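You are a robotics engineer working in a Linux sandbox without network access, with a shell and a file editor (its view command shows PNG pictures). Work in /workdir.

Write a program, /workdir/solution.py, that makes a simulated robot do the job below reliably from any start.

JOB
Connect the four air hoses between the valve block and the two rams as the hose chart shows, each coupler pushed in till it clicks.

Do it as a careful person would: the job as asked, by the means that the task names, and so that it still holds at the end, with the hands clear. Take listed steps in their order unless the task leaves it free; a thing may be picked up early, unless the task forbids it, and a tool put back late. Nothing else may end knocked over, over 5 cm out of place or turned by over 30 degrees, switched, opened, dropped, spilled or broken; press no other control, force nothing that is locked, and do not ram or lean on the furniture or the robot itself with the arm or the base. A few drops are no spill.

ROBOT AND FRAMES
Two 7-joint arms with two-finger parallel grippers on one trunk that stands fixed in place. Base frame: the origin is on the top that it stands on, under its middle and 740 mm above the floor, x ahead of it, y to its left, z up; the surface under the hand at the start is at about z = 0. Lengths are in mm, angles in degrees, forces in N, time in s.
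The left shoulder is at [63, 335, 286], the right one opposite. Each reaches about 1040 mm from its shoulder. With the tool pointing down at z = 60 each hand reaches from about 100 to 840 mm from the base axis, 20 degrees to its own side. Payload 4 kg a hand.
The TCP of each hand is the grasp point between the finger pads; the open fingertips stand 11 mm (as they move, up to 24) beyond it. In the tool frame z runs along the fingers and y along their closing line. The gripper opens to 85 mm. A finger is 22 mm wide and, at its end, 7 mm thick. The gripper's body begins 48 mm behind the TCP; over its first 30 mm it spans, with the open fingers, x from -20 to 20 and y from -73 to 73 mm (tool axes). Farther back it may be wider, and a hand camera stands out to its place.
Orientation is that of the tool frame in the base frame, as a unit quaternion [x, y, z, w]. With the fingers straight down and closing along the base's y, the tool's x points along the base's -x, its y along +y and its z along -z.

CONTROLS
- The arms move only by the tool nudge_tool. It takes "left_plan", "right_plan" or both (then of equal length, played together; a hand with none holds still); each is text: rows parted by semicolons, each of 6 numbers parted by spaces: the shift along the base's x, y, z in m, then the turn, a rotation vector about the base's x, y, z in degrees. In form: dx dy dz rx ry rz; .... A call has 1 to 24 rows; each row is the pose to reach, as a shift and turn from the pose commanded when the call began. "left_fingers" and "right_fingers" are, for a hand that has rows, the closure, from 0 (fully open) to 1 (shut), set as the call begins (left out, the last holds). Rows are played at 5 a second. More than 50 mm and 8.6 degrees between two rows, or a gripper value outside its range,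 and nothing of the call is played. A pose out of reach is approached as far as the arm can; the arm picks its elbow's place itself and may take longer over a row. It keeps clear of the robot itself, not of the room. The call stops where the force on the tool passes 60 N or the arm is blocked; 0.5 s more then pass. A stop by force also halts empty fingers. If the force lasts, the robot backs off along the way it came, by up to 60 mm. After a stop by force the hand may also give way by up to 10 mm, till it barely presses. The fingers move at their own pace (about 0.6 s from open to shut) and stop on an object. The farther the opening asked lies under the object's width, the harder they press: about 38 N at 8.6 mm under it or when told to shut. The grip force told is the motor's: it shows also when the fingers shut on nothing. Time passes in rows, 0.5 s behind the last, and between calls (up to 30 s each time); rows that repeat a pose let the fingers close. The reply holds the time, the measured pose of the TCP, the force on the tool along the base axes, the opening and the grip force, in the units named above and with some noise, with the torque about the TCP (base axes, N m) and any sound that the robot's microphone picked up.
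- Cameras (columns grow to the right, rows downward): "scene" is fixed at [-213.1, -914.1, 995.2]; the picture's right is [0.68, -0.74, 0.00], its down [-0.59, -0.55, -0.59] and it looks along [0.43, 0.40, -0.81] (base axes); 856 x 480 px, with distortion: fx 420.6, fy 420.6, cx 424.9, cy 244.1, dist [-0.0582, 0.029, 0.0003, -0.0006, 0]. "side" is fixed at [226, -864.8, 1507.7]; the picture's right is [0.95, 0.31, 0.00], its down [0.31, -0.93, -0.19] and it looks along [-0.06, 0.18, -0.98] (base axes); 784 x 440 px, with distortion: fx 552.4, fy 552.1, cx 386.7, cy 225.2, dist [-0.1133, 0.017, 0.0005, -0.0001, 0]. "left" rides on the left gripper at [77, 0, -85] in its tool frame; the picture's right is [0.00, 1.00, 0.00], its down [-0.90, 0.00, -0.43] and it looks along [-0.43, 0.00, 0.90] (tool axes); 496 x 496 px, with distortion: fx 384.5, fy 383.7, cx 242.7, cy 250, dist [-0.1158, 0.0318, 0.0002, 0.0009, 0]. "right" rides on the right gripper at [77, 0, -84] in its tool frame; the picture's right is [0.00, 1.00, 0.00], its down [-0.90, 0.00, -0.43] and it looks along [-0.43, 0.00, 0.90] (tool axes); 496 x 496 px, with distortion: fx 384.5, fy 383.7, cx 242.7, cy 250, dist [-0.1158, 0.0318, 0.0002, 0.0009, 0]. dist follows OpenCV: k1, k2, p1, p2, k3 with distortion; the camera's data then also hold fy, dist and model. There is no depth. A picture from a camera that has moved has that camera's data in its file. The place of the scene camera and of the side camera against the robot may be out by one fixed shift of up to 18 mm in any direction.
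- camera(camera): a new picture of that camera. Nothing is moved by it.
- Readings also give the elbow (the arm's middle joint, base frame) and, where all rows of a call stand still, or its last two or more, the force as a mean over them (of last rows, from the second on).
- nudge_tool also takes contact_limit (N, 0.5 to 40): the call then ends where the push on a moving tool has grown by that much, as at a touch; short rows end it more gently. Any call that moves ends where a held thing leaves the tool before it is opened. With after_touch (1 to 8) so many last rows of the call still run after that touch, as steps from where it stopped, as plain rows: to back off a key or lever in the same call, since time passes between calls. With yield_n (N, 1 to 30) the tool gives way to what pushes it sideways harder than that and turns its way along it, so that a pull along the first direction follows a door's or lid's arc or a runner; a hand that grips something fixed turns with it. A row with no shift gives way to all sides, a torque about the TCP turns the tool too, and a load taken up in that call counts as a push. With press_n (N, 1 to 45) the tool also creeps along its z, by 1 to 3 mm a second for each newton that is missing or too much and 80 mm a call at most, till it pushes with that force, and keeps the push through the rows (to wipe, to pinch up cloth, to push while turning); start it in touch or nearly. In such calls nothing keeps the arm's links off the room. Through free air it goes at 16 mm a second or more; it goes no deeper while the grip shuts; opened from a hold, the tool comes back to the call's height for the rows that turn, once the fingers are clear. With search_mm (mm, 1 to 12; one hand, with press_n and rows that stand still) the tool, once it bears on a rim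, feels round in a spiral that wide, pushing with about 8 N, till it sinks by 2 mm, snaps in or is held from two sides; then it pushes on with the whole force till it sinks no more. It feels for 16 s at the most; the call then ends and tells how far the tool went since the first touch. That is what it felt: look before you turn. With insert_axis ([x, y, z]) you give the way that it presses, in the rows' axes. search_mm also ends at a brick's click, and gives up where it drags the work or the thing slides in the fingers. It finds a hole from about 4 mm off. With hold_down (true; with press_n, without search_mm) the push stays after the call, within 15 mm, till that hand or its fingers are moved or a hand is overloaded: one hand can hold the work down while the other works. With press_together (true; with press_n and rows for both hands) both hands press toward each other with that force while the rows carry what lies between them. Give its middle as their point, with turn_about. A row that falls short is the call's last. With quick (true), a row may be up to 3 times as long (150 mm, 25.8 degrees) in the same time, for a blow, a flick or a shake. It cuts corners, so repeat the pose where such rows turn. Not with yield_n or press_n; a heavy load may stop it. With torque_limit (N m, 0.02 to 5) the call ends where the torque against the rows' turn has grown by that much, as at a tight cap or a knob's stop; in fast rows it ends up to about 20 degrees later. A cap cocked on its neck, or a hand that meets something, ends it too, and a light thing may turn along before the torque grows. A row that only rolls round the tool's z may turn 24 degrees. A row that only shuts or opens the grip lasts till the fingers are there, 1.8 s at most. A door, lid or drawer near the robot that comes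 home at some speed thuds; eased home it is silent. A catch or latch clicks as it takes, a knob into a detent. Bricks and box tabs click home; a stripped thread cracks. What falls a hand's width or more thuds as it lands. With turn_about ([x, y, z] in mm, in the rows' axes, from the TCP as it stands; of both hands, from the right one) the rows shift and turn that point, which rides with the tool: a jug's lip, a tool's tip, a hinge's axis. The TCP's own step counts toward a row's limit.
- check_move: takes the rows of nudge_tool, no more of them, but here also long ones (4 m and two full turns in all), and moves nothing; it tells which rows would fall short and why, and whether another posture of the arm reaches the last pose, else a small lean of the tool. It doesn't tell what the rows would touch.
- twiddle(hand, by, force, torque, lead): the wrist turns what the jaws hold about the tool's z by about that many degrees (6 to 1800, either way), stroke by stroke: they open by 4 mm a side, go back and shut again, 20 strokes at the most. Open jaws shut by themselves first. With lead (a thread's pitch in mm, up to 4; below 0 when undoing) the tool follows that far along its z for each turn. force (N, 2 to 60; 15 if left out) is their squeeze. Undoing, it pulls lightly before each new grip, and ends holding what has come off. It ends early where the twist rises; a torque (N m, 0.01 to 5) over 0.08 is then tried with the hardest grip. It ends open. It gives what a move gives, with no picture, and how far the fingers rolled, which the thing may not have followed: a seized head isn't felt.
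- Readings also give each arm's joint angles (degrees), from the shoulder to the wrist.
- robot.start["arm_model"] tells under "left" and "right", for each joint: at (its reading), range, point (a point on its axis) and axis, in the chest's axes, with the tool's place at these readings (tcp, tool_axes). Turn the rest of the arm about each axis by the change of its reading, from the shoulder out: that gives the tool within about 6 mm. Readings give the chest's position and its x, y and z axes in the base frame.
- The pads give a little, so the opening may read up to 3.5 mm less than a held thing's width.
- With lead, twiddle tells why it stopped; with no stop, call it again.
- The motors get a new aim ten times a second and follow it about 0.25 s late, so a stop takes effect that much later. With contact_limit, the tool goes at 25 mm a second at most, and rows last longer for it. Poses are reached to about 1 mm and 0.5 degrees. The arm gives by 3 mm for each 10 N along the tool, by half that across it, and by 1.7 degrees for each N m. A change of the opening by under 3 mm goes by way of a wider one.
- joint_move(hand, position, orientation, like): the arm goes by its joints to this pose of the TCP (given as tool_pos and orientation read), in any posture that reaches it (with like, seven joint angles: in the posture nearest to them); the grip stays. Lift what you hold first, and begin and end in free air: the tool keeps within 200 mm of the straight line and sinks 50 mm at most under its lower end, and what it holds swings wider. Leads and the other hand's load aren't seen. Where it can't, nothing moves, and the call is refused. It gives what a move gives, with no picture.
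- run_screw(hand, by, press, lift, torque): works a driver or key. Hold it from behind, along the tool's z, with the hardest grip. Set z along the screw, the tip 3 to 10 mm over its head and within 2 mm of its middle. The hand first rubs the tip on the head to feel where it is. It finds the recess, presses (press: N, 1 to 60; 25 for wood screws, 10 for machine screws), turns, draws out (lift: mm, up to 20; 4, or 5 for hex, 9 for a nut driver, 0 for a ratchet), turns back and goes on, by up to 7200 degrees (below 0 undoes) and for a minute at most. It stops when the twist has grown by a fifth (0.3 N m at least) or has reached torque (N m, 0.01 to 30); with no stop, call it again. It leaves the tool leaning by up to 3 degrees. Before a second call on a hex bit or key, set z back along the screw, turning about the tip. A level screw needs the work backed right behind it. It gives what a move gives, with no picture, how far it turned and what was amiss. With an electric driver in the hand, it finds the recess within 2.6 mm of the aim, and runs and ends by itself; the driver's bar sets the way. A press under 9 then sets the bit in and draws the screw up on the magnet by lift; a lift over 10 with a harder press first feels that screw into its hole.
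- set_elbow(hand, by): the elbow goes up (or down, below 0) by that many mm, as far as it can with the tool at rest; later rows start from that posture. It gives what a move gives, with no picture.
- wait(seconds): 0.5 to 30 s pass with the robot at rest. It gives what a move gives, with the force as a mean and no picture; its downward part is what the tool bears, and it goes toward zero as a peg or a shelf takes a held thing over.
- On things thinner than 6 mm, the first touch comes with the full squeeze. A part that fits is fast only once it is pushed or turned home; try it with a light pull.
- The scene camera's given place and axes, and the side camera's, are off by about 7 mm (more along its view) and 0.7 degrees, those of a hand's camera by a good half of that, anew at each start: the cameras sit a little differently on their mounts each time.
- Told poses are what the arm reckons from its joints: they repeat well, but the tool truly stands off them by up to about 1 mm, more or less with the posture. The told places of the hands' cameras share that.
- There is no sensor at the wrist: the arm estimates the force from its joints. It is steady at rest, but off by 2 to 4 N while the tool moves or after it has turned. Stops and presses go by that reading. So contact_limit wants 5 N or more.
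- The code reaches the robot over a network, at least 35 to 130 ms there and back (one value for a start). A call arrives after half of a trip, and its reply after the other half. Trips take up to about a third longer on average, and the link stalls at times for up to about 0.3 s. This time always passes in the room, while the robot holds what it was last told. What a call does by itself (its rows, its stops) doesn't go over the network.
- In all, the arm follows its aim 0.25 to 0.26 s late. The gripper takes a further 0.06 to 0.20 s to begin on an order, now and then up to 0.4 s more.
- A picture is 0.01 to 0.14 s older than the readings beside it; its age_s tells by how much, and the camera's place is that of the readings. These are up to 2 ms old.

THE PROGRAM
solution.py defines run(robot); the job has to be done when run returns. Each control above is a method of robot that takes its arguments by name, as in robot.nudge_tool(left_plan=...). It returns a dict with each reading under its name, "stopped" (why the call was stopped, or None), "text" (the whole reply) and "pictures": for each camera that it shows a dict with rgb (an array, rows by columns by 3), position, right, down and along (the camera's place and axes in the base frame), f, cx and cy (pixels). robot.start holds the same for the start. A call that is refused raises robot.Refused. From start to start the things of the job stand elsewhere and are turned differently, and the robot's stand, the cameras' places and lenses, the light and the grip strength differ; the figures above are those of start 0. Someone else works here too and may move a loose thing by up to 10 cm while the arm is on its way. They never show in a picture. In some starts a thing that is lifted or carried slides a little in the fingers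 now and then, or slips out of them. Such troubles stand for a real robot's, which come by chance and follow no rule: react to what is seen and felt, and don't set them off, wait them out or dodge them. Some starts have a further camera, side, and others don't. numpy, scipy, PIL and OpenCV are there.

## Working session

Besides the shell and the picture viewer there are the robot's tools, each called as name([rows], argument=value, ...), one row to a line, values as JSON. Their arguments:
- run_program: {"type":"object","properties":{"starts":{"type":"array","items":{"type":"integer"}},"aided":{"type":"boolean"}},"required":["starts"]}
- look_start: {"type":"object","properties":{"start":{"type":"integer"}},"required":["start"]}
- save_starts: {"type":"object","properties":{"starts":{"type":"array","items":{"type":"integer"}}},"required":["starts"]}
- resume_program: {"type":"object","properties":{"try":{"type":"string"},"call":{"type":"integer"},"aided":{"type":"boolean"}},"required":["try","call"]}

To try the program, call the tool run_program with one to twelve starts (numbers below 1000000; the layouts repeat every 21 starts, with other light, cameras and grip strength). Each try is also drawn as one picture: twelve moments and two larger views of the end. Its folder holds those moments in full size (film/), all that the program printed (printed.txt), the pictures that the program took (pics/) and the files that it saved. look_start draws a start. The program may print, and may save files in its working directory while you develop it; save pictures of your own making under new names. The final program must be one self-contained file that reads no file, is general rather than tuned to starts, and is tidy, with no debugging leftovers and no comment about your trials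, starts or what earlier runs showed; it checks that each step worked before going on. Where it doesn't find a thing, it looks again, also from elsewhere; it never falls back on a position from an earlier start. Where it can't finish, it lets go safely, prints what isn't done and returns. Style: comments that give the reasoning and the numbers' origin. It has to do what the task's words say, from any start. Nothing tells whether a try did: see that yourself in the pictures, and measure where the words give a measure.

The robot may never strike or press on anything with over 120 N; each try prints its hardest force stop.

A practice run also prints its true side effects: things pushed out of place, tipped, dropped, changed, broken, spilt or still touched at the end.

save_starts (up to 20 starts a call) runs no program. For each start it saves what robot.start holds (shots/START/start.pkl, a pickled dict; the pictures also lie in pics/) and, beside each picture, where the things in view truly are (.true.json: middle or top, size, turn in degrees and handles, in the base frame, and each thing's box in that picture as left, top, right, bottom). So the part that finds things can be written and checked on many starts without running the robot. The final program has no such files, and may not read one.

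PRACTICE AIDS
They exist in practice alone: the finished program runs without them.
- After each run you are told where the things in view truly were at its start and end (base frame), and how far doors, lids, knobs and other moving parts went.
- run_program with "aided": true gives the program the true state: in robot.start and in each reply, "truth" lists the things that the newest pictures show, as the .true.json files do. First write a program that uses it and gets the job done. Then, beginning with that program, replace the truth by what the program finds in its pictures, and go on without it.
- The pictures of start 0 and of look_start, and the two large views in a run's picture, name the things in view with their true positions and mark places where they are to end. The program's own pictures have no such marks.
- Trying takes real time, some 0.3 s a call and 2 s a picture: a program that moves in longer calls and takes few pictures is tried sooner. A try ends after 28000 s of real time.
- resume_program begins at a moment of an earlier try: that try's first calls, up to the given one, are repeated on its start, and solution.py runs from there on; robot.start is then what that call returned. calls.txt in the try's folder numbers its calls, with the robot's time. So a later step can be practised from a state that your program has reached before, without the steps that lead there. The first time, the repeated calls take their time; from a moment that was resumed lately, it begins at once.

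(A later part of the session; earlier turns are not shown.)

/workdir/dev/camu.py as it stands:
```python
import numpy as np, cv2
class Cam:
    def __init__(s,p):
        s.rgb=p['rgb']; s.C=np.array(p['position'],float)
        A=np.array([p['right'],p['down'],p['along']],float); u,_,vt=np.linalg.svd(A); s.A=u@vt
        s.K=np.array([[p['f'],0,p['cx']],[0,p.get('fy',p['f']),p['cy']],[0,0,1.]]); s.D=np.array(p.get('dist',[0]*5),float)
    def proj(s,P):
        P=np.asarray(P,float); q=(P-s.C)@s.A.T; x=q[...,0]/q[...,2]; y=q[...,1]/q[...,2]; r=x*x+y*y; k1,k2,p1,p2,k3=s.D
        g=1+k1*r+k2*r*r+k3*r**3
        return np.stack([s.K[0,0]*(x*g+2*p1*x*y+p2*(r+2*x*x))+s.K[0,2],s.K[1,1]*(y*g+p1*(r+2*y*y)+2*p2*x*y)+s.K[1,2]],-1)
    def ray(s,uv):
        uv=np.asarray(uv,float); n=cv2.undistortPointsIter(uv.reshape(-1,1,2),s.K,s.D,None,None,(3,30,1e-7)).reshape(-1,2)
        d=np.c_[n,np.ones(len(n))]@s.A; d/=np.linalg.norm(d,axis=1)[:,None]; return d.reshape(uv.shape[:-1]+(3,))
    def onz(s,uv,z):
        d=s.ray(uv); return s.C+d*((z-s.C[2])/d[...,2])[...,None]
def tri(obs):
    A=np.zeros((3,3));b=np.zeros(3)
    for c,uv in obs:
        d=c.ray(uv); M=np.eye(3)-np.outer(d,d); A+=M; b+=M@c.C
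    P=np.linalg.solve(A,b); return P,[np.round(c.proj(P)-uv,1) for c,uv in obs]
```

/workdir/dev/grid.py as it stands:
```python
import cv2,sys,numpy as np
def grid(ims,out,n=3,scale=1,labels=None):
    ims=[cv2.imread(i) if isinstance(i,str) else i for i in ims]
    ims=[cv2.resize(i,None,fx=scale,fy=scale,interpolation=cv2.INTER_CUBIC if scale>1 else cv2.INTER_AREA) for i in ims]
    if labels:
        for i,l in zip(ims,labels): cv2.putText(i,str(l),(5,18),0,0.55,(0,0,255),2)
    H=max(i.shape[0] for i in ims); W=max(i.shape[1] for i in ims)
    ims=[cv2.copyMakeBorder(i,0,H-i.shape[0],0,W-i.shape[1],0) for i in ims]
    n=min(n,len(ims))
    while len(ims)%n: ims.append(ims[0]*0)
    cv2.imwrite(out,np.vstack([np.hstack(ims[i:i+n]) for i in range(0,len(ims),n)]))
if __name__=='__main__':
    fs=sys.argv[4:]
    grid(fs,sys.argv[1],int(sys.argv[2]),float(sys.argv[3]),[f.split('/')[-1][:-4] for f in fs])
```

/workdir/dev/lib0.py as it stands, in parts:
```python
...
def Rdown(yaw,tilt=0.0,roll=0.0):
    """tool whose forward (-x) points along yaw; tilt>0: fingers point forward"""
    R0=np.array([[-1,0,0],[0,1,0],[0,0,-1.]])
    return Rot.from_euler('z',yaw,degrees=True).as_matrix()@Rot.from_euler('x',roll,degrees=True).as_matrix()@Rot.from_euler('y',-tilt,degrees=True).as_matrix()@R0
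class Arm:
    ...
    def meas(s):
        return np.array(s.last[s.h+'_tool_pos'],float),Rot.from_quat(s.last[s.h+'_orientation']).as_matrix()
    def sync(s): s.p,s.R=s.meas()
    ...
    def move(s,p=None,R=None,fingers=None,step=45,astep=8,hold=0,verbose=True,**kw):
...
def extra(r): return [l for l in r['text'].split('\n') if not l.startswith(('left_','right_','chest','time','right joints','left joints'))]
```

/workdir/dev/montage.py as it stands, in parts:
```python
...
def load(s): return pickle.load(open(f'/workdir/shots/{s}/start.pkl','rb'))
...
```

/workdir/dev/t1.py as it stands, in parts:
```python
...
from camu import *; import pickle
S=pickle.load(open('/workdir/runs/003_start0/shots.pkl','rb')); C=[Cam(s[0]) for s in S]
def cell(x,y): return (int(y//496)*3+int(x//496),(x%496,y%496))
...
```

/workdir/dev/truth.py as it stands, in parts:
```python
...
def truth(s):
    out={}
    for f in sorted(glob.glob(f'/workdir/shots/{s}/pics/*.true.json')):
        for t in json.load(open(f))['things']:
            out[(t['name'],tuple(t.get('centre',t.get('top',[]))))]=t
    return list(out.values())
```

View /workdir/view/a.png

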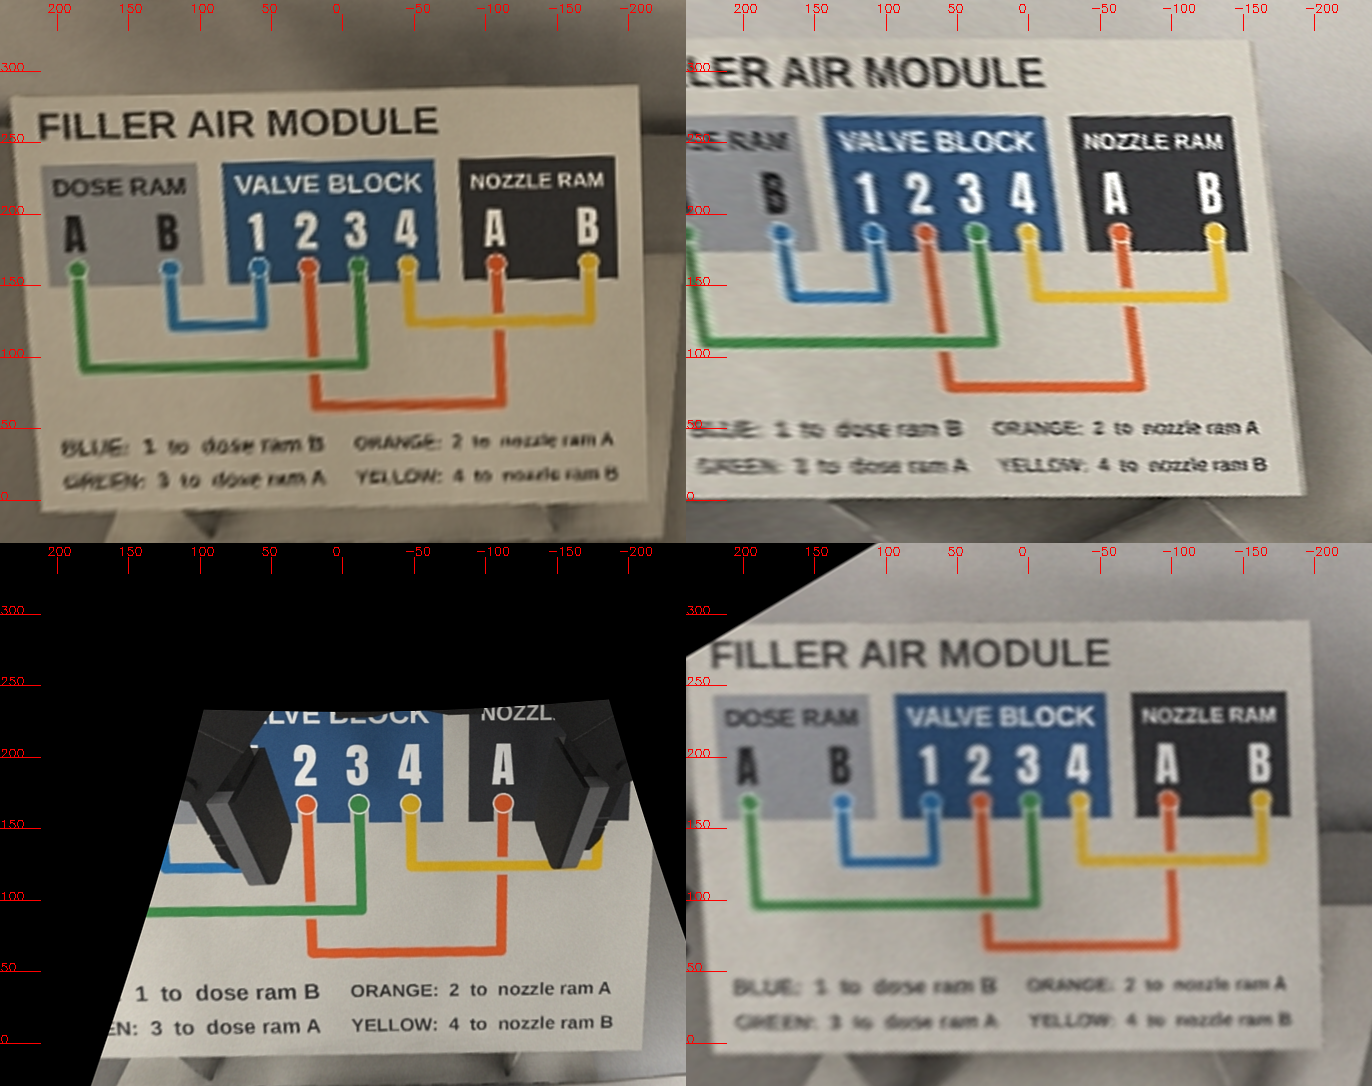

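```bash
mkdir -p /workdir/src; cd /workdir; cat > src/00_head.py <<'E'
"""Connect the four air hoses of the filler air module as its hose chart shows.

The arm nearest to the module does the job; the other one is parked.  The
program finds the chart and the module, reads which colour belongs to which
port, measures the ports with the hand camera (which calibrates that camera as
well) and then plugs in one coupler after the other: look, grip from above,
carry, aim by the camera, push till it clicks, and try it with a light pull.

Lengths are in mm, angles in degrees, forces in N.  The table top is z = 0.
"""
import copy
import itertools

import cv2
import numpy as np
from scipy import ndimage
from scipy.optimize import least_squares, minimize
from scipy.spatial import cKDTree
from scipy.spatial.transform import Rotation

UP = np.array([0.0, 0.0, 1.0])
COLOURS = ("blue", "green", "orange", "yellow")

# The module, triangulated with the hand camera.  Its frame has the origin on the table under the
# middle of the port face, x into that face, y to the left along it.
PORT_NAMES = ("dose ram A", "dose ram B", "valve 1", "valve 2", "valve 3", "valve 4",
              "nozzle ram A", "nozzle ram B")
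PORT_Y = np.array([232.0, 147.5, 67.5, 22.5, -22.5, -67.5, -147.5, -232.0])
PORT_Z = 40.0
MODULE_BOXES = np.array([  # low corner, high corner
    [[-3, -310, 0], [62, 310, 11]],      # base plate
    [[0, -91, 0], [50, 91, 77]],         # valve block
    [[26, -80, 0], [48, 80, 101]],       # solenoids with their override buttons
    [[0, 128, 0], [56, 252, 80]],        # dose ram
    [[0, -252, 0], [56, -128, 80]],      # nozzle ram
    [[15, -285, 0], [42, 285, 56]],      # piston rods and nuts
], float)

# The chart is an A3 sheet on a stand.  Its frame has the origin on the table under the middle of
# the stand; places on the sheet are (to the left of its middle, up from its lower edge).
CHART_LEAN, CHART_FOOT = np.radians(35.0), (-96.0, 106.0)
CHART_PORTS = np.array([175.0, 112.0, 52.5, 17.5, -17.5, -52.5, -112.0, -175.0])


# ------------------------------------------------------------------ geometry

def heading(yaw):
    """The level unit vector that points along this yaw."""
    a = np.radians(yaw)
    return np.array([np.cos(a), np.sin(a), 0.0])


def yaw_of(vector):
    return float(np.degrees(np.arctan2(vector[1], vector[0])))


def wrap(angle):
    return (angle + 180.0) % 360.0 - 180.0


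def turned(axes, angles):
    return Rotation.from_euler(axes, angles, degrees=True).as_matrix()


class Frame:
    """A frame that stands on the table."""

    def __init__(self, x, y, yaw):
        self.origin, self.yaw = np.array([x, y, 0.0]), float(yaw)
        self.axes = turned("z", yaw)

    def world(self, points):
        return np.asarray(points, float) @ self.axes.T + self.origin

    def local(self, points):
        return (np.asarray(points, float) - self.origin) @ self.axes


def on_chart(left, up):
    """Places on the sheet as points in the chart's frame."""
    left, up = np.broadcast_arrays(np.asarray(left, float), np.asarray(up, float))
    return np.stack([CHART_FOOT[0] + up * np.sin(CHART_LEAN), left,
                     CHART_FOOT[1] + up * np.cos(CHART_LEAN)], -1)


E
cat > src/10_view.py <<'E'
# ------------------------------------------------------------------ pictures

class View:
    """One picture, white-balanced, with its camera."""

    def __init__(self, picture):
        self.place = np.array(picture["position"], float)
        u, _, vt = np.linalg.svd(np.array([picture[k] for k in ("right", "down", "along")], float))
        self.axes = u @ vt
        self.lens = np.array([[picture["f"], 0, picture["cx"]],
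                              [0, picture.get("fy", picture["f"]), picture["cy"]], [0, 0, 1.0]])
        self.dist = np.array(picture.get("dist", np.zeros(5)), float)
        self.rgb = self.balanced(np.asarray(picture["rgb"], np.float32))

    @staticmethod
    def balanced(rgb):
        """Most of any picture is grey steel, wall or floor, so its commonest tint is the cast."""
        pixels = rgb[::4, ::4].reshape(-1, 3)
        usable = (pixels.min(1) > 35) & (pixels.max(1) < 245)
        if usable.sum() < 200:
            return rgb
        tint = np.log(pixels[usable] / pixels[usable][:, 1:2])
        cast = np.zeros(3)
        for width in (0.5, 0.2, 0.1):
            near = np.abs(tint - cast).max(1) < width
            if near.any():
                cast = np.median(tint[near], 0)
        return rgb * np.exp(cast.mean() - cast).astype(np.float32)

    def corrected(self, error):
        """The same picture with the camera shifted (mm) and turned (degrees) in its own axes."""
        view = copy.copy(self)
        view.place = self.place + error[:3] @ self.axes
        view.axes = Rotation.from_rotvec(error[3:], degrees=True).as_matrix() @ self.axes
        return view

    def project(self, points):
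        """Pixels of points; those behind or far beside the camera land outside the picture."""
        p = (np.asarray(points, float) - self.place) @ self.axes.T
        depth = np.maximum(p[..., 2], 1e-3)
        x, y = np.clip(p[..., 0] / depth, -3, 3), np.clip(p[..., 1] / depth, -3, 3)
        r = np.minimum(x * x + y * y, 2.0)
        k1, k2, p1, p2, k3 = self.dist
        gain = 1 + r * (k1 + r * (k2 + r * k3))
        return np.stack([
            self.lens[0, 0] * (x * gain + 2 * p1 * x * y + p2 * (r + 2 * x * x)) + self.lens[0, 2],
            self.lens[1, 1] * (y * gain + 2 * p2 * x * y + p1 * (r + 2 * y * y)) + self.lens[1, 2]], -1)

    def rays(self, pixels):
        pixels = np.asarray(pixels, float)
        flat = cv2.undistortPoints(pixels.reshape(-1, 1, 2), self.lens, self.dist).reshape(-1, 2)
        return (np.c_[flat, np.ones(len(flat))] @ self.axes).reshape(pixels.shape[:-1] + (3,))

    def at_height(self, pixels, z):
        rays = self.rays(pixels)
        return self.place + rays * ((z - self.place[2]) / rays[..., 2:])

    def inside(self, pixels, border=0):
        rows, columns = self.rgb.shape[:2]
        return ((pixels >= border) & (pixels <= np.array([columns, rows]) - 1 - border)).all(-1)

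    def sample(self, image, points):
        """Values of an image of this view at points in space; 0 outside of it."""
        return sample(image, self.project(points))


def sample(image, pixels):
    flat = np.asarray(pixels, np.float32).reshape(-1, 2)
    padded = np.zeros((-(-len(flat) // 1024) * 1024, 2), np.float32)  # remap wants a 2-D map
    padded[:len(flat)] = flat
    values = cv2.remap(image, padded.reshape(-1, 1024, 2), None, cv2.INTER_LINEAR)
    return values.reshape((-1,) + image.shape[2:])[:len(flat)].reshape(pixels.shape[:-1] + image.shape[2:])


def ramp(value, low, high):
    return np.clip((value - low) / (high - low), 0.0, 1.0)


def colour_maps(rgb):
    """For each hose colour, how much each pixel looks like it (0 to 1)."""
    hue, saturation, value = cv2.split(cv2.cvtColor(rgb / 255.0, cv2.COLOR_RGB2HSV))
    vivid = ramp(saturation, 0.3, 0.5) * ramp(value, 0.08, 0.16)
    # Middle and half width of each plastic's hue, as the hand cameras show it.
    hues = {"blue": (207, 22), "green": (128, 38), "orange": (14, 16), "yellow": (46, 14)}
    return {name: vivid * ramp(width - np.abs(wrap(hue - middle)), -3, 3)
            for name, (middle, width) in hues.items()}


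E
cat > src/20_find.py <<'E'
# ------------------------------------------------------------------ chart and module, roughly

# Rough colours of the painted parts.  They are only compared by correlation, so the
# brightness and contrast of a picture do not matter.
PAINT = {"white": (200, 200, 192), "blue": (35, 80, 135), "black": (38, 38, 42),
         "grey": (135, 138, 145), "steel": (120, 118, 115)}


def chart_pattern():
    """Points, outward normals and colours of the sheet with its three panels."""
    left, up = (a.ravel() for a in np.meshgrid(np.linspace(-203, 203, 30), [105, 145, 162, 185, 208, 232, 250, 285]))
    colours = np.tile(np.array(PAINT["white"], float), (len(left), 1))
    panel = (up > 155) & (up < 240)
    for low, high, paint in ((87, 196, "grey"), (-75, 75, "blue"), (-196, -87, "black")):
        colours[panel & (left > low) & (left < high)] = PAINT[paint]
    normal = [-np.cos(CHART_LEAN), 0.0, np.sin(CHART_LEAN)]
    return on_chart(left, up), np.tile(normal, (len(left), 1)), colours


def module_pattern():
    """Points, outward normals and colours of the module and of the table before it."""
    front, top = (-1, 0, 0), (0, 0, 1)
    block, caps = np.linspace(-84, 84, 10), np.array([137, 158, 222, 243])
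    patches = [([0], block, [18, 30, 50, 70], front, "blue"), ([4, 22], block, [77], top, "blue"),
               ([36], [-72, -52, -32, -12, 18, 38, 58, 74], [99], top, "black"),
               ([26], [-72, -52, -32, -12, 18, 38, 58, 74], [88], front, "black"),
               ([0], -caps, [18, 40, 70], front, "black"), ([6, 28, 48], -caps, [79], top, "black"),
               ([0], caps, [18, 70], front, "grey"), ([6, 48], caps, [79], top, "grey"),
               ([-20, -45], np.linspace(-260, 260, 18), [0], top, "steel"),
               ([8, 28, 50], [-300, -275, 275, 300], [11], top, "steel")]
    rows = [(point, normal, PAINT[paint]) for xs, ys, zs, normal, paint in patches
            for point in itertools.product(xs, ys, zs)]
    return tuple(np.array(column, float) for column in zip(*rows))


def tones(rgb):
    """Lightness and blueness, the two things that tell the painted parts apart."""
    logs = np.log(np.asarray(rgb, np.float32) + 20)
    return np.stack([logs.mean(-1), 1.5 * (logs[..., 2] - logs[..., 0])], -1)


def match(view, image, pattern, poses):
    """Correlation between a pattern, set down at each pose (x, y, yaw), and the picture."""
    points, normals, colours = pattern
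    axes = turned("z", poses[:, 2:])
    placed = np.einsum("kij,nj->kni", axes, points)
    placed[..., :2] += poses[:, None, :2]
    sight = view.place - placed
    facing = np.einsum("kij,nj,kni->kn", axes, normals, sight) / np.linalg.norm(sight, axis=-1)
    seen = sample(image, view.project(placed))
    wanted = np.clip(facing, 0, 1)
    weight = (wanted * seen[..., 2])[..., None]
    total = weight.sum(1, keepdims=True) + 1e-6
    a, b = (v - (v * weight).sum(1, keepdims=True) / total for v in (seen[..., :2], tones(colours)[None]))
    together, spread_a, spread_b = ((weight * v).sum((1, 2)) for v in (a * b, a * a, b * b))
    # A pattern that is mostly hidden, or much paler than the paint, is no evidence.
    shown = ramp(total[:, 0, 0] / (wanted.sum(1) + 1e-6), 0.3, 0.8) * ramp(wanted.mean(1), 0.05, 0.2)
    return shown * together / np.sqrt(np.maximum(spread_a, 0.4 * spread_b) * spread_b + 1e-6)


def locate(view, pattern, blue_spot, hidden=None):
    """The frame in which the pattern best fits the picture, and the correlation there.

    The search starts from every place where the pattern's blue spot would fall on blue.
    """
    usable = np.ones(view.rgb.shape[:2], np.float32) if hidden is None else 1 - hidden.astype(np.float32)
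    blue = ndimage.binary_opening(colour_maps(view.rgb)["blue"] * usable > 0.3, np.ones((2, 2)))
    if not blue.any():
        return None, 0.0
    pixels = np.argwhere(blue)[:, ::-1]
    pixels = pixels[view.rays(pixels)[:, 2] * (blue_spot[2] - view.place[2]) > 0]
    spots = np.unique(np.round(view.at_height(pixels, blue_spot[2])[:, :2] / 25), axis=0) * 25
    spots = spots[np.linalg.norm(spots, axis=1) < 1300]  # nothing farther is within reach
    if not len(spots):
        return None, 0.0
    poses = np.array([[*(spot - (turned("z", yaw) @ blue_spot)[:2]), yaw]
                      for yaw in range(0, 360, 12) for spot in spots])
    pixel_size = np.median(np.linalg.norm(spots - view.place[:2], axis=1)) + abs(view.place[2])
    pixel_size /= 1.4 * view.lens[0, 0]
    offsets = np.array(list(itertools.product((-1, 0, 1), repeat=3)))
    for blur, step, keep in ((9, 10, 40), (6, 6, 12), (4, 3, 4), (3, 1.5, 2), (3, 0.7, 1)):
        image = np.dstack([cv2.GaussianBlur(tones(view.rgb), (0, 0), blur / pixel_size), usable])
        scores = np.concatenate([match(view, image, pattern, part)
                                 for part in np.array_split(poses, len(poses) // 1000 + 1)])
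        poses = poses[np.argsort(-scores)[:keep]]
        for _ in range(3):
            tries = poses[:, None] + offsets * [step, step, step * 0.4]
            scores = match(view, image, pattern, tries.reshape(-1, 3)).reshape(len(poses), -1)
            poses = tries[np.arange(len(poses)), scores.argmax(1)]
    return Frame(*poses[0]), float(scores.max())


def silhouette(view, corners):
    """Mask of the pixels that the hull of these corners covers."""
    mask = np.zeros(view.rgb.shape[:2], np.uint8)
    if ((corners - view.place) @ view.axes[2] > 0).any():
        cv2.fillConvexPoly(mask, cv2.convexHull(np.round(view.project(corners)).astype(np.int32)), 1)
    return mask.astype(bool)


def chart_silhouette(view, chart):
    left, up = np.meshgrid(np.linspace(-215, 215, 9), np.linspace(-5, 300, 7))
    return silhouette(view, chart.world(on_chart(left, up).reshape(-1, 3)))


def find_chart(view, hidden=None):
    return locate(view, chart_pattern(), on_chart(0, 200), hidden)


def find_module(view, hidden=None):
    return locate(view, module_pattern(), np.array([5.0, 0.0, 60.0]), hidden)


E
cat > dev/build.sh <<'E'
#!/bin/sh
cat /workdir/src/*.py > /workdir/dev/sol.py
E
chmod +x dev/build.sh; dev/build.sh; cat > dev/t3.py <<'E'
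import sys,time; sys.path.insert(0,'/workdir/dev')
from sol import *; from montage import load; from truth import truth
for s in map(int,sys.argv[1:]):
    d=load(s); t=[t for t in truth(s) if t['name']=='hose chart']; out=f"{s:2d} "+(f"T({t[0]['centre'][0]:.0f},{t[0]['centre'][1]:.0f},{t[0]['yaw']+90:.0f})" if t else 'T()')
    for cam in ('scene','side'):
        v=View(d['pictures'][cam]); t0=time.time()
        c,sc=find_chart(v); m,sm=find_module(v,chart_silhouette(v,c) if sc>0.6 else None)
        f=lambda F:f"({F.origin[0]:.0f},{F.origin[1]:.0f},{wrap(F.yaw):.0f})" if F else 'None'
        out+=f" | {cam} chart{f(c)} {sc:.2f} mod{f(m)} {sm:.2f} {time.time()-t0:.1f}s"
    print(out)
E
python3 dev/t3.py $(seq 0 25)
```

```text
 0 T(499,-531,-3) | scene chart(137,-112,152) 0.55 mod(315,-535,-2) 0.83 2.8s | side chart(500,-508,-3) 0.72 mod(326,-532,0) 0.80 1.9s
 1 T() | scene chart(548,-592,-14) 0.84 mod(316,-469,-2) 0.65 1.6s | side chart(553,-554,-12) 0.83 mod(326,-493,-1) 0.81 2.1s
 2 T() | scene chart(537,-433,11) 0.83 mod(318,-496,-1) 0.77 2.5s | side chart(524,-458,10) 0.84 mod(312,-499,0) 0.77 2.3s
 3 T(541,-390,4) | scene chart(202,-685,2) 0.56 mod(330,-423,-2) 0.87 2.7s | side chart(373,88,-174) 0.53 mod(320,-443,-1) 0.88 1.7s
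 4 T() | scene chart(551,-465,6) 0.81 mod(313,-549,-1) 0.83 2.5s | side chart(537,-540,2) 0.83 mod(325,-561,0) 0.82 1.5s
 5 T() | scene chart(594,-538,-7) 0.84 mod(325,-502,-1) 0.74 2.4s | side chart(546,-563,-8) 0.82 mod(316,-499,0) 0.83 1.7s
 6 T(257,567,133) | scene chart(527,370,135) 0.58 mod(314,359,135) 0.87 2.1s | side chart(76,-109,-47) 0.61 mod(326,381,134) 0.86 1.6s
 7 T() | scene chart(558,-526,-0) 0.86 mod(326,-539,-1) 0.79 1.9s | side chart(557,-559,-3) 0.83 mod(333,-549,-1) 0.81 2.4s
 8 T(552,-523,1) | scene chart(560,-500,4) 0.85 mod(314,-499,-1) 0.81 1.7s | side chart(542,-520,2) 0.84 mod(315,-513,0) 0.78 1.9s
 9 T(520,-485,-6) | scene chart(519,-442,-3) 0.63 mod(305,-476,-0) 0.84 2.0s | side chart(516,-473,-6) 0.82 mod(319,-497,-1) 0.88 2.0s
10 T(543,-553,14) | scene chart(554,-522,16) 0.54 mod(313,-496,-1) 0.81 2.1s | side chart(544,-556,14) 0.57 mod(312,-501,-2) 0.81 2.8s
11 T(518,-533,8) | scene chart(541,-499,9) 0.70 mod(327,-486,-0) 0.82 2.7s | side chart(244,-496,-1) 0.59 mod(327,-512,0) 0.83 2.6s
12 T(264,576,127) | scene chart(64,577,136) 0.75 mod(311,381,134) 0.81 3.5s | side chart(258,592,126) 0.65 mod(340,379,134) 0.84 2.1s
13 T(269,587,132) | scene chart(229,595,134) 0.63 mod(336,375,134) 0.84 3.0s | side chart(103,-54,142) 0.45 mod(-79,-124,129) 0.77 1.9s
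14 T(506,-602,-4) | scene chart(595,-454,4) 0.70 mod(279,-550,-1) 0.80 3.0s | side chart(519,-596,-5) 0.58 mod(276,-547,-1) 0.79 2.5s
15 T(251,562,136) | scene chart(573,385,137) 0.62 mod(-112,624,-117) 0.63 3.1s | side chart(33,-200,126) 0.57 mod(336,361,134) 0.86 2.8s
16 T(543,-624,-4) | scene chart(713,-358,13) 0.74 mod(323,-561,-2) 0.78 3.8s | side chart(567,-633,-4) 0.80 mod(330,-544,-2) 0.79 3.1s
17 T(527,-430,1) | scene chart(524,-422,2) 0.84 mod(317,-507,-0) 0.84 1.9s | side chart(575,-481,1) 0.82 mod(338,-478,-0) 0.76 1.7s
18 T() | scene chart(576,-429,18) 0.85 mod(330,-511,-3) 0.84 2.4s | side chart(549,-457,16) 0.83 mod(322,-496,-1) 0.85 2.1s
19 T(523,-452,6) | scene chart(591,-358,5) 0.64 mod(349,-472,-1) 0.82 2.6s | side chart(438,-32,178) 0.49 mod(322,-508,-1) 0.83 1.7s
20 T(541,-500,1) | scene chart(238,-726,0) 0.52 mod(334,-502,-3) 0.85 2.6s | side chart(564,-494,1) 0.58 mod(331,-503,-1) 0.84 2.3s
21 T(499,-531,-3) | scene chart(517,-512,1) 0.61 mod(325,-553,-2) 0.82 2.4s | side chart(458,-89,178) 0.52 mod(324,-547,-1) 0.84 1.6s
22 T() | scene chart(545,-551,-13) 0.67 mod(324,-493,-1) 0.87 2.5s | side chart(598,-617,-12) 0.82 mod(338,-500,-0) 0.84 2.5s
23 T() | scene chart(646,-216,26) 0.77 mod(324,-501,0) 0.73 2.7s | side chart(521,-457,9) 0.81 mod(310,-498,-0) 0.75 2.2s
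24 T(541,-390,4) | scene chart(205,-612,4) 0.57 mod(337,-444,-2) 0.86 3.2s | side chart(226,-468,1) 0.54 mod(323,-452,-2) 0.82 2.6s
25 T(531,-533,1) | scene chart(551,-498,3) 0.74 mod(316,-546,-1) 0.82 3.2s | side chart(544,-543,1) 0.59 mod(323,-557,-2) 0.84 2.6s
```

```bash
cd /workdir; cat > solution.py <<'E'
import sys; sys.path.insert(0,'/workdir/dev')
from lib0 import *; from kin import *
def run(robot):
    a=Arm(robot,'right'); b=Arm(robot,'left'); shots=[]
    def shot():
        r=robot.camera(camera='left'); shots.append((dict(r['pictures']['left']),a.meas()))
    a.move([330,-560,330],verbose=False)
    a.move([300,-450,260],Rdown(90),fingers=1-26/85,hold=3)
    def jm(p,R):
        b.last=robot.joint_move(hand='left',position=p,orientation=list(Rot.from_matrix(R).as_quat())); b.sync()
    jm([420,-60,400],Rdown(-90,0))
    jm([300,-110,430],Rdown(-90,50)); shot()
    a.move(R=Rdown(0),hold=1); shot()
    jm([260,60,330],Rdown(-170,25)); shot()
    jm([150,-170,400],Rdown(-220,10)); shot()
    pickle.dump(shots,open('shots.pkl','wb'))
E
cat > dev/t4.py <<'E'
import sys,pickle; sys.path.insert(0,'/workdir/dev')
from camu import *; from grid import grid
S=pickle.load(open(sys.argv[1]+'/shots.pkl','rb')); ims=[]
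for i,(p,(t,R)) in enumerate(S):
    c=Cam(p)
    if i<2:
        U,V=np.meshgrid(np.arange(-130,130,.6),np.arange(-300,40,.6)); P=t+U[...,None]*R[:,1 if i==0 else 0]+V[...,None]*R[:,2]
        uv=c.proj(P).astype(np.float32); im=cv2.remap(c.rgb[:,:,::-1],uv[...,0],uv[...,1],cv2.INTER_CUBIC); im=(255*(im/255.)**.6).astype(np.uint8)
        for u in range(-120,121,20): x=int((u+130)/.6); cv2.line(im,(x,0),(x,999),(0,200,0) if u else (0,0,255),1); cv2.putText(im,str(u),(x-12,560),0,.35,(0,0,255))
        for v in range(-280,40,20): y=int((v+300)/.6); cv2.line(im,(0,y),(999,y),(0,200,0) if v else (0,0,255),1); cv2.putText(im,str(v),(0,y),0,.35,(0,0,255))
    else:
        im=c.rgb[:,:,::-1].copy()
    ims.append(im)
grid(ims,'/workdir/view/a.png',4)
E
```

```text
(no output)
```

run_program(starts=[0], aided=true)

```text
start 0: the program ran to its end; ended at 33 s after 11 calls; force stops 0; side effects: none; picture: runs/009_start0/film.png
truly, at the start (base frame, mm): blue air hose middle [224.0, -239.0, 7.0]; blue coupler middle [229.0, -57.0, 8.0], turned 2.0 degrees; blue coupler middle [179.0, -415.0, 8.0], turned 176.0 degrees; orange air hose middle [292.0, -769.0, 4.0]; orange coupler middle [299.0, -575.0, 8.0], turned -3.0 degrees; orange coupler middle [272.0, -961.0, 8.0], turned 175.0 degrees; green air hose middle [89.0, -711.0, 4.0]; green coupler middle [35.0, -504.0, 8.0], turned 14.0 degrees; green coupler middle [130.0, -920.0, 8.0], turned -168.0 degrees; yellow air hose middle [222.0, -393.0, 4.0]; yellow coupler middle [200.0, -201.0, 8.0], turned 4.0 degrees; yellow coupler middle [233.0, -587.0, 8.0], turned -177.0 degrees; hose chart middle [499.0, -531.0, 183.0], turned -93.0 degrees; star cookie middle [435.0, 75.0, 14.0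], turned -60.0 degrees; star cookie middle [325.0, 60.0, 14.0], turned 9.0 degrees; star cookie middle [430.0, 215.0, 14.0], turned -37.0 degrees
truly, at the end (base frame, mm): blue air hose middle [224.0, -239.0, 7.0]; blue coupler middle [229.0, -57.0, 8.0], turned 2.0 degrees; blue coupler middle [179.0, -415.0, 8.0], turned 176.0 degrees; orange air hose middle [292.0, -769.0, 4.0]; orange coupler middle [299.0, -575.0, 8.0], turned -3.0 degrees; orange coupler middle [272.0, -961.0, 8.0], turned 175.0 degrees; green air hose middle [89.0, -711.0, 4.0]; green coupler middle [35.0, -504.0, 8.0], turned 14.0 degrees; green coupler middle [130.0, -920.0, 8.0], turned -168.0 degrees; yellow air hose middle [222.0, -393.0, 4.0]; yellow coupler middle [200.0, -201.0, 8.0], turned 4.0 degrees; yellow coupler middle [233.0, -587.0, 8.0], turned -177.0 degrees; hose chart middle [499.0, -531.0, 183.0], turned -93.0 degrees
t=5.0 real=2.9 rows=15 pos=[ 300.3 -450.2  259.9] err=[ 0.3 -0.2 -0.1] aerr=[-0.16 -0.    0.16] F=[1.7, -3.1, -2.0] M=[0.46, 0.14, 0.23] w=26.2 g=0.0 q=[-13.6, -2.4, 12.6, 118.2, 0.7, 64.1, -63.9] stopped=None pics=[]
t=26.0 real=2.3 rows=13 pos=[ 300.3 -450.3  259.6] err=[ 0.3 -0.3 -0.4] aerr=[-0.11  0.23 -0.11] F=[0.5, -1.5, -0.4] M=[0.24, 0.11, 0.02] w=26.2 g=0.1 q=[-16.5, -2.1, 9.8, 118.0, 0.6, 64.2, -154.0] stopped=None pics=[]
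```

```bash
cd /workdir; python3 dev/t4.py runs/009_start0
```

```text
(no output)
```

View /workdir/view/a.png

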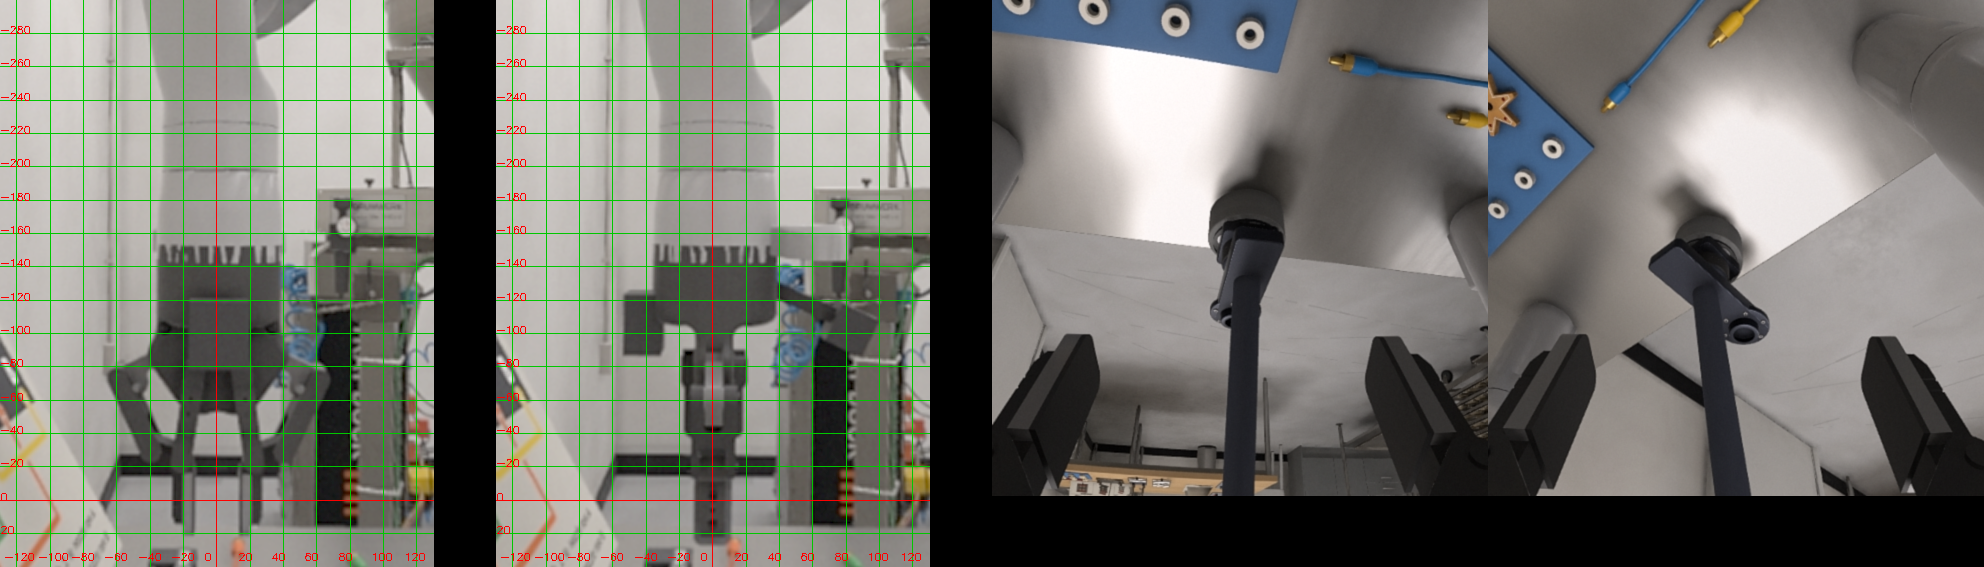

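```bash
cd /workdir; cat > solution.py <<'E'
import sys; sys.path.insert(0,'/workdir/dev')
from lib0 import *
np.set_printoptions(precision=0,suppress=True,linewidth=200)
def run(robot):
    a=Arm(robot,'right')
    def mv(p,yaw,step=25,cam='scene'):
        t=time.time(); L=a.move(p,Rdown(yaw),step=step,astep=6,verbose=False); t=time.time()-t
        r=robot.camera(camera=cam)
        print(L['time'],f'{t:.0f}',a.p,yaw,L['right_width'],L['stopped'],extra(L),[(t['centre'],t['yaw'],t['tilt']) for t in r['truth'] if t['name']=='blue coupler'])
    for z in (150,200,250,300): mv([229,-100,z],92)
    mv([300,-350,300],92)
    mv([230,-620,300],92)
    mv([210,-590,200],92)
    mv([200,-530,120],92)
    mv([230,-490,90],50)
    mv([272,-482.5,70],0)
    mv([302,-482.5,57],0,step=5)
E
```

```text
(no output)
```

resume_program(try="005_start0", call=9, aided=true)

```text
start 0: the program ran to its end; ended at 32 s after 22 calls; force stops 0; side effects: air blue hose a is still touched; picture: runs/010_start0/film.png
truly, at the start (base frame, mm): blue air hose middle [224.0, -239.0, 7.0]; blue coupler middle [229.0, -57.0, 8.0], turned 2.0 degrees; blue coupler middle [179.0, -415.0, 8.0], turned 176.0 degrees; orange air hose middle [292.0, -769.0, 4.0]; orange coupler middle [299.0, -575.0, 8.0], turned -3.0 degrees; orange coupler middle [272.0, -961.0, 8.0], turned 175.0 degrees; green air hose middle [89.0, -711.0, 4.0]; green coupler middle [35.0, -504.0, 8.0], turned 14.0 degrees; green coupler middle [130.0, -920.0, 8.0], turned -168.0 degrees; yellow air hose middle [222.0, -393.0, 4.0]; yellow coupler middle [200.0, -201.0, 8.0], turned 4.0 degrees; yellow coupler middle [233.0, -587.0, 8.0], turned -177.0 degrees; hose chart middle [499.0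, -531.0, 183.0], turned -93.0 degrees; star cookie middle [435.0, 75.0, 14.0], turned -60.0 degrees; star cookie middle [325.0, 60.0, 14.0], turned 9.0 degrees; star cookie middle [430.0, 215.0, 14.0], turned -37.0 degrees
truly, at the end (base frame, mm): blue air hose middle [220.0, -593.0, 16.0]; blue coupler middle [305.0, -483.0, 40.0], turned -89.0 degrees; blue coupler middle [274.0, -750.0, 8.0], turned -136.0 degrees; orange air hose middle [294.0, -770.0, 4.0]; orange coupler middle [300.0, -577.0, 8.0], turned 12.0 degrees; orange coupler middle [273.0, -962.0, 8.0], turned 162.0 degrees; green air hose middle [89.0, -711.0, 4.0]; green coupler middle [35.0, -504.0, 8.0], turned 14.0 degrees; green coupler middle [130.0, -920.0, 8.0], turned -168.0 degrees; yellow air hose middle [224.0, -393.0, 5.0]; yellow coupler middle [204.0, -201.0, 8.0], turned -176.0 degrees; yellow coupler middle [239.0, -587.0, 8.0], turned 6.0 degrees; hose chart middle [499.0, -531.0, 183.0], turned -93.0 degrees; star cookie middle [435.0, 75.0, 14.0], turned -60.0 degrees; star cookie middle [325.0, 60.0, 14.0], turned 9.0 degrees; star cookie middle [430.0, 215.0, 14.0], turned -37.0 degrees
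12.5 3 [ 229. -100.  150.] 92 15.7 None [] [([229.0, -93.0, 132.0], 7.0, 91), ([190.0, -427.0, 10.0], -89.0, 82)]
13.5 3 [ 229. -100.  200.] 92 15.7 None [] [([229.0, -93.0, 182.0], 7.0, 91), ([195.0, -406.0, 11.0], -102.0, 68)]
14.5 3 [ 229. -100.  250.] 92 15.7 None [] [([229.0, -93.0, 232.0], 7.0, 91), ([211.0, -374.0, 17.0], -100.0, 49)]
15.6 3 [ 229. -100.  300.] 92 15.7 None [] [([229.0, -93.0, 282.0], 7.0, 91), ([214.0, -318.0, 22.0], -98.0, 30)]
18.6 7 [ 300. -350.  300.] 92 15.7 None [] [([300.0, -343.0, 282.0], 7.0, 91), ([222.0, -378.0, 17.0], -122.0, 51)]
21.7 8 [ 230. -620.  300.] 92 15.7 None [] [([229.0, -613.0, 282.0], 7.0, 91), ([218.0, -616.0, 15.0], -112.0, 55)]
23.4 3 [ 210. -590.  200.] 92 15.7 None [] [([209.0, -583.0, 182.0], 7.0, 91), ([219.0, -627.0, 8.0], -178.0, 90)]
25.0 4 [ 200. -530.  120.] 92 15.7 None [] [([200.0, -523.0, 102.0], 7.0, 91), ([219.0, -626.0, 8.0], -178.0, 90)]
27.0 5 [ 230. -490.   90.] 50 15.7 None [] [([234.0, -484.0, 72.0], -36.0, 91), ([280.0, -741.0, 8.0], -90.0, 90)]
29.4 7 [ 272. -482.   70.] 0 15.7 None [] [([280.0, -482.0, 52.0], -83.0, 91), ([274.0, -750.0, 8.0], -134.0, 90)]
31.5 4 [ 302. -482.   57.] 0 15.7 None [] [([305.0, -483.0, 40.0], -90.0, 90), ([274.0, -750.0, 8.0], -136.0, 90)]
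```

```bash
cd /workdir; python3 - <<'E'
import sys,glob,cv2; sys.path.insert(0,'dev')
from grid import grid
fs=sorted(glob.glob('runs/010_start0/pics/*scene.png'))[-11:]
grid([cv2.imread(f)[100:420,280:560] for f in fs],'view/a.png',6,1.1,[f[-13:-10] for f in fs])
E
```

```text
(no output)
```

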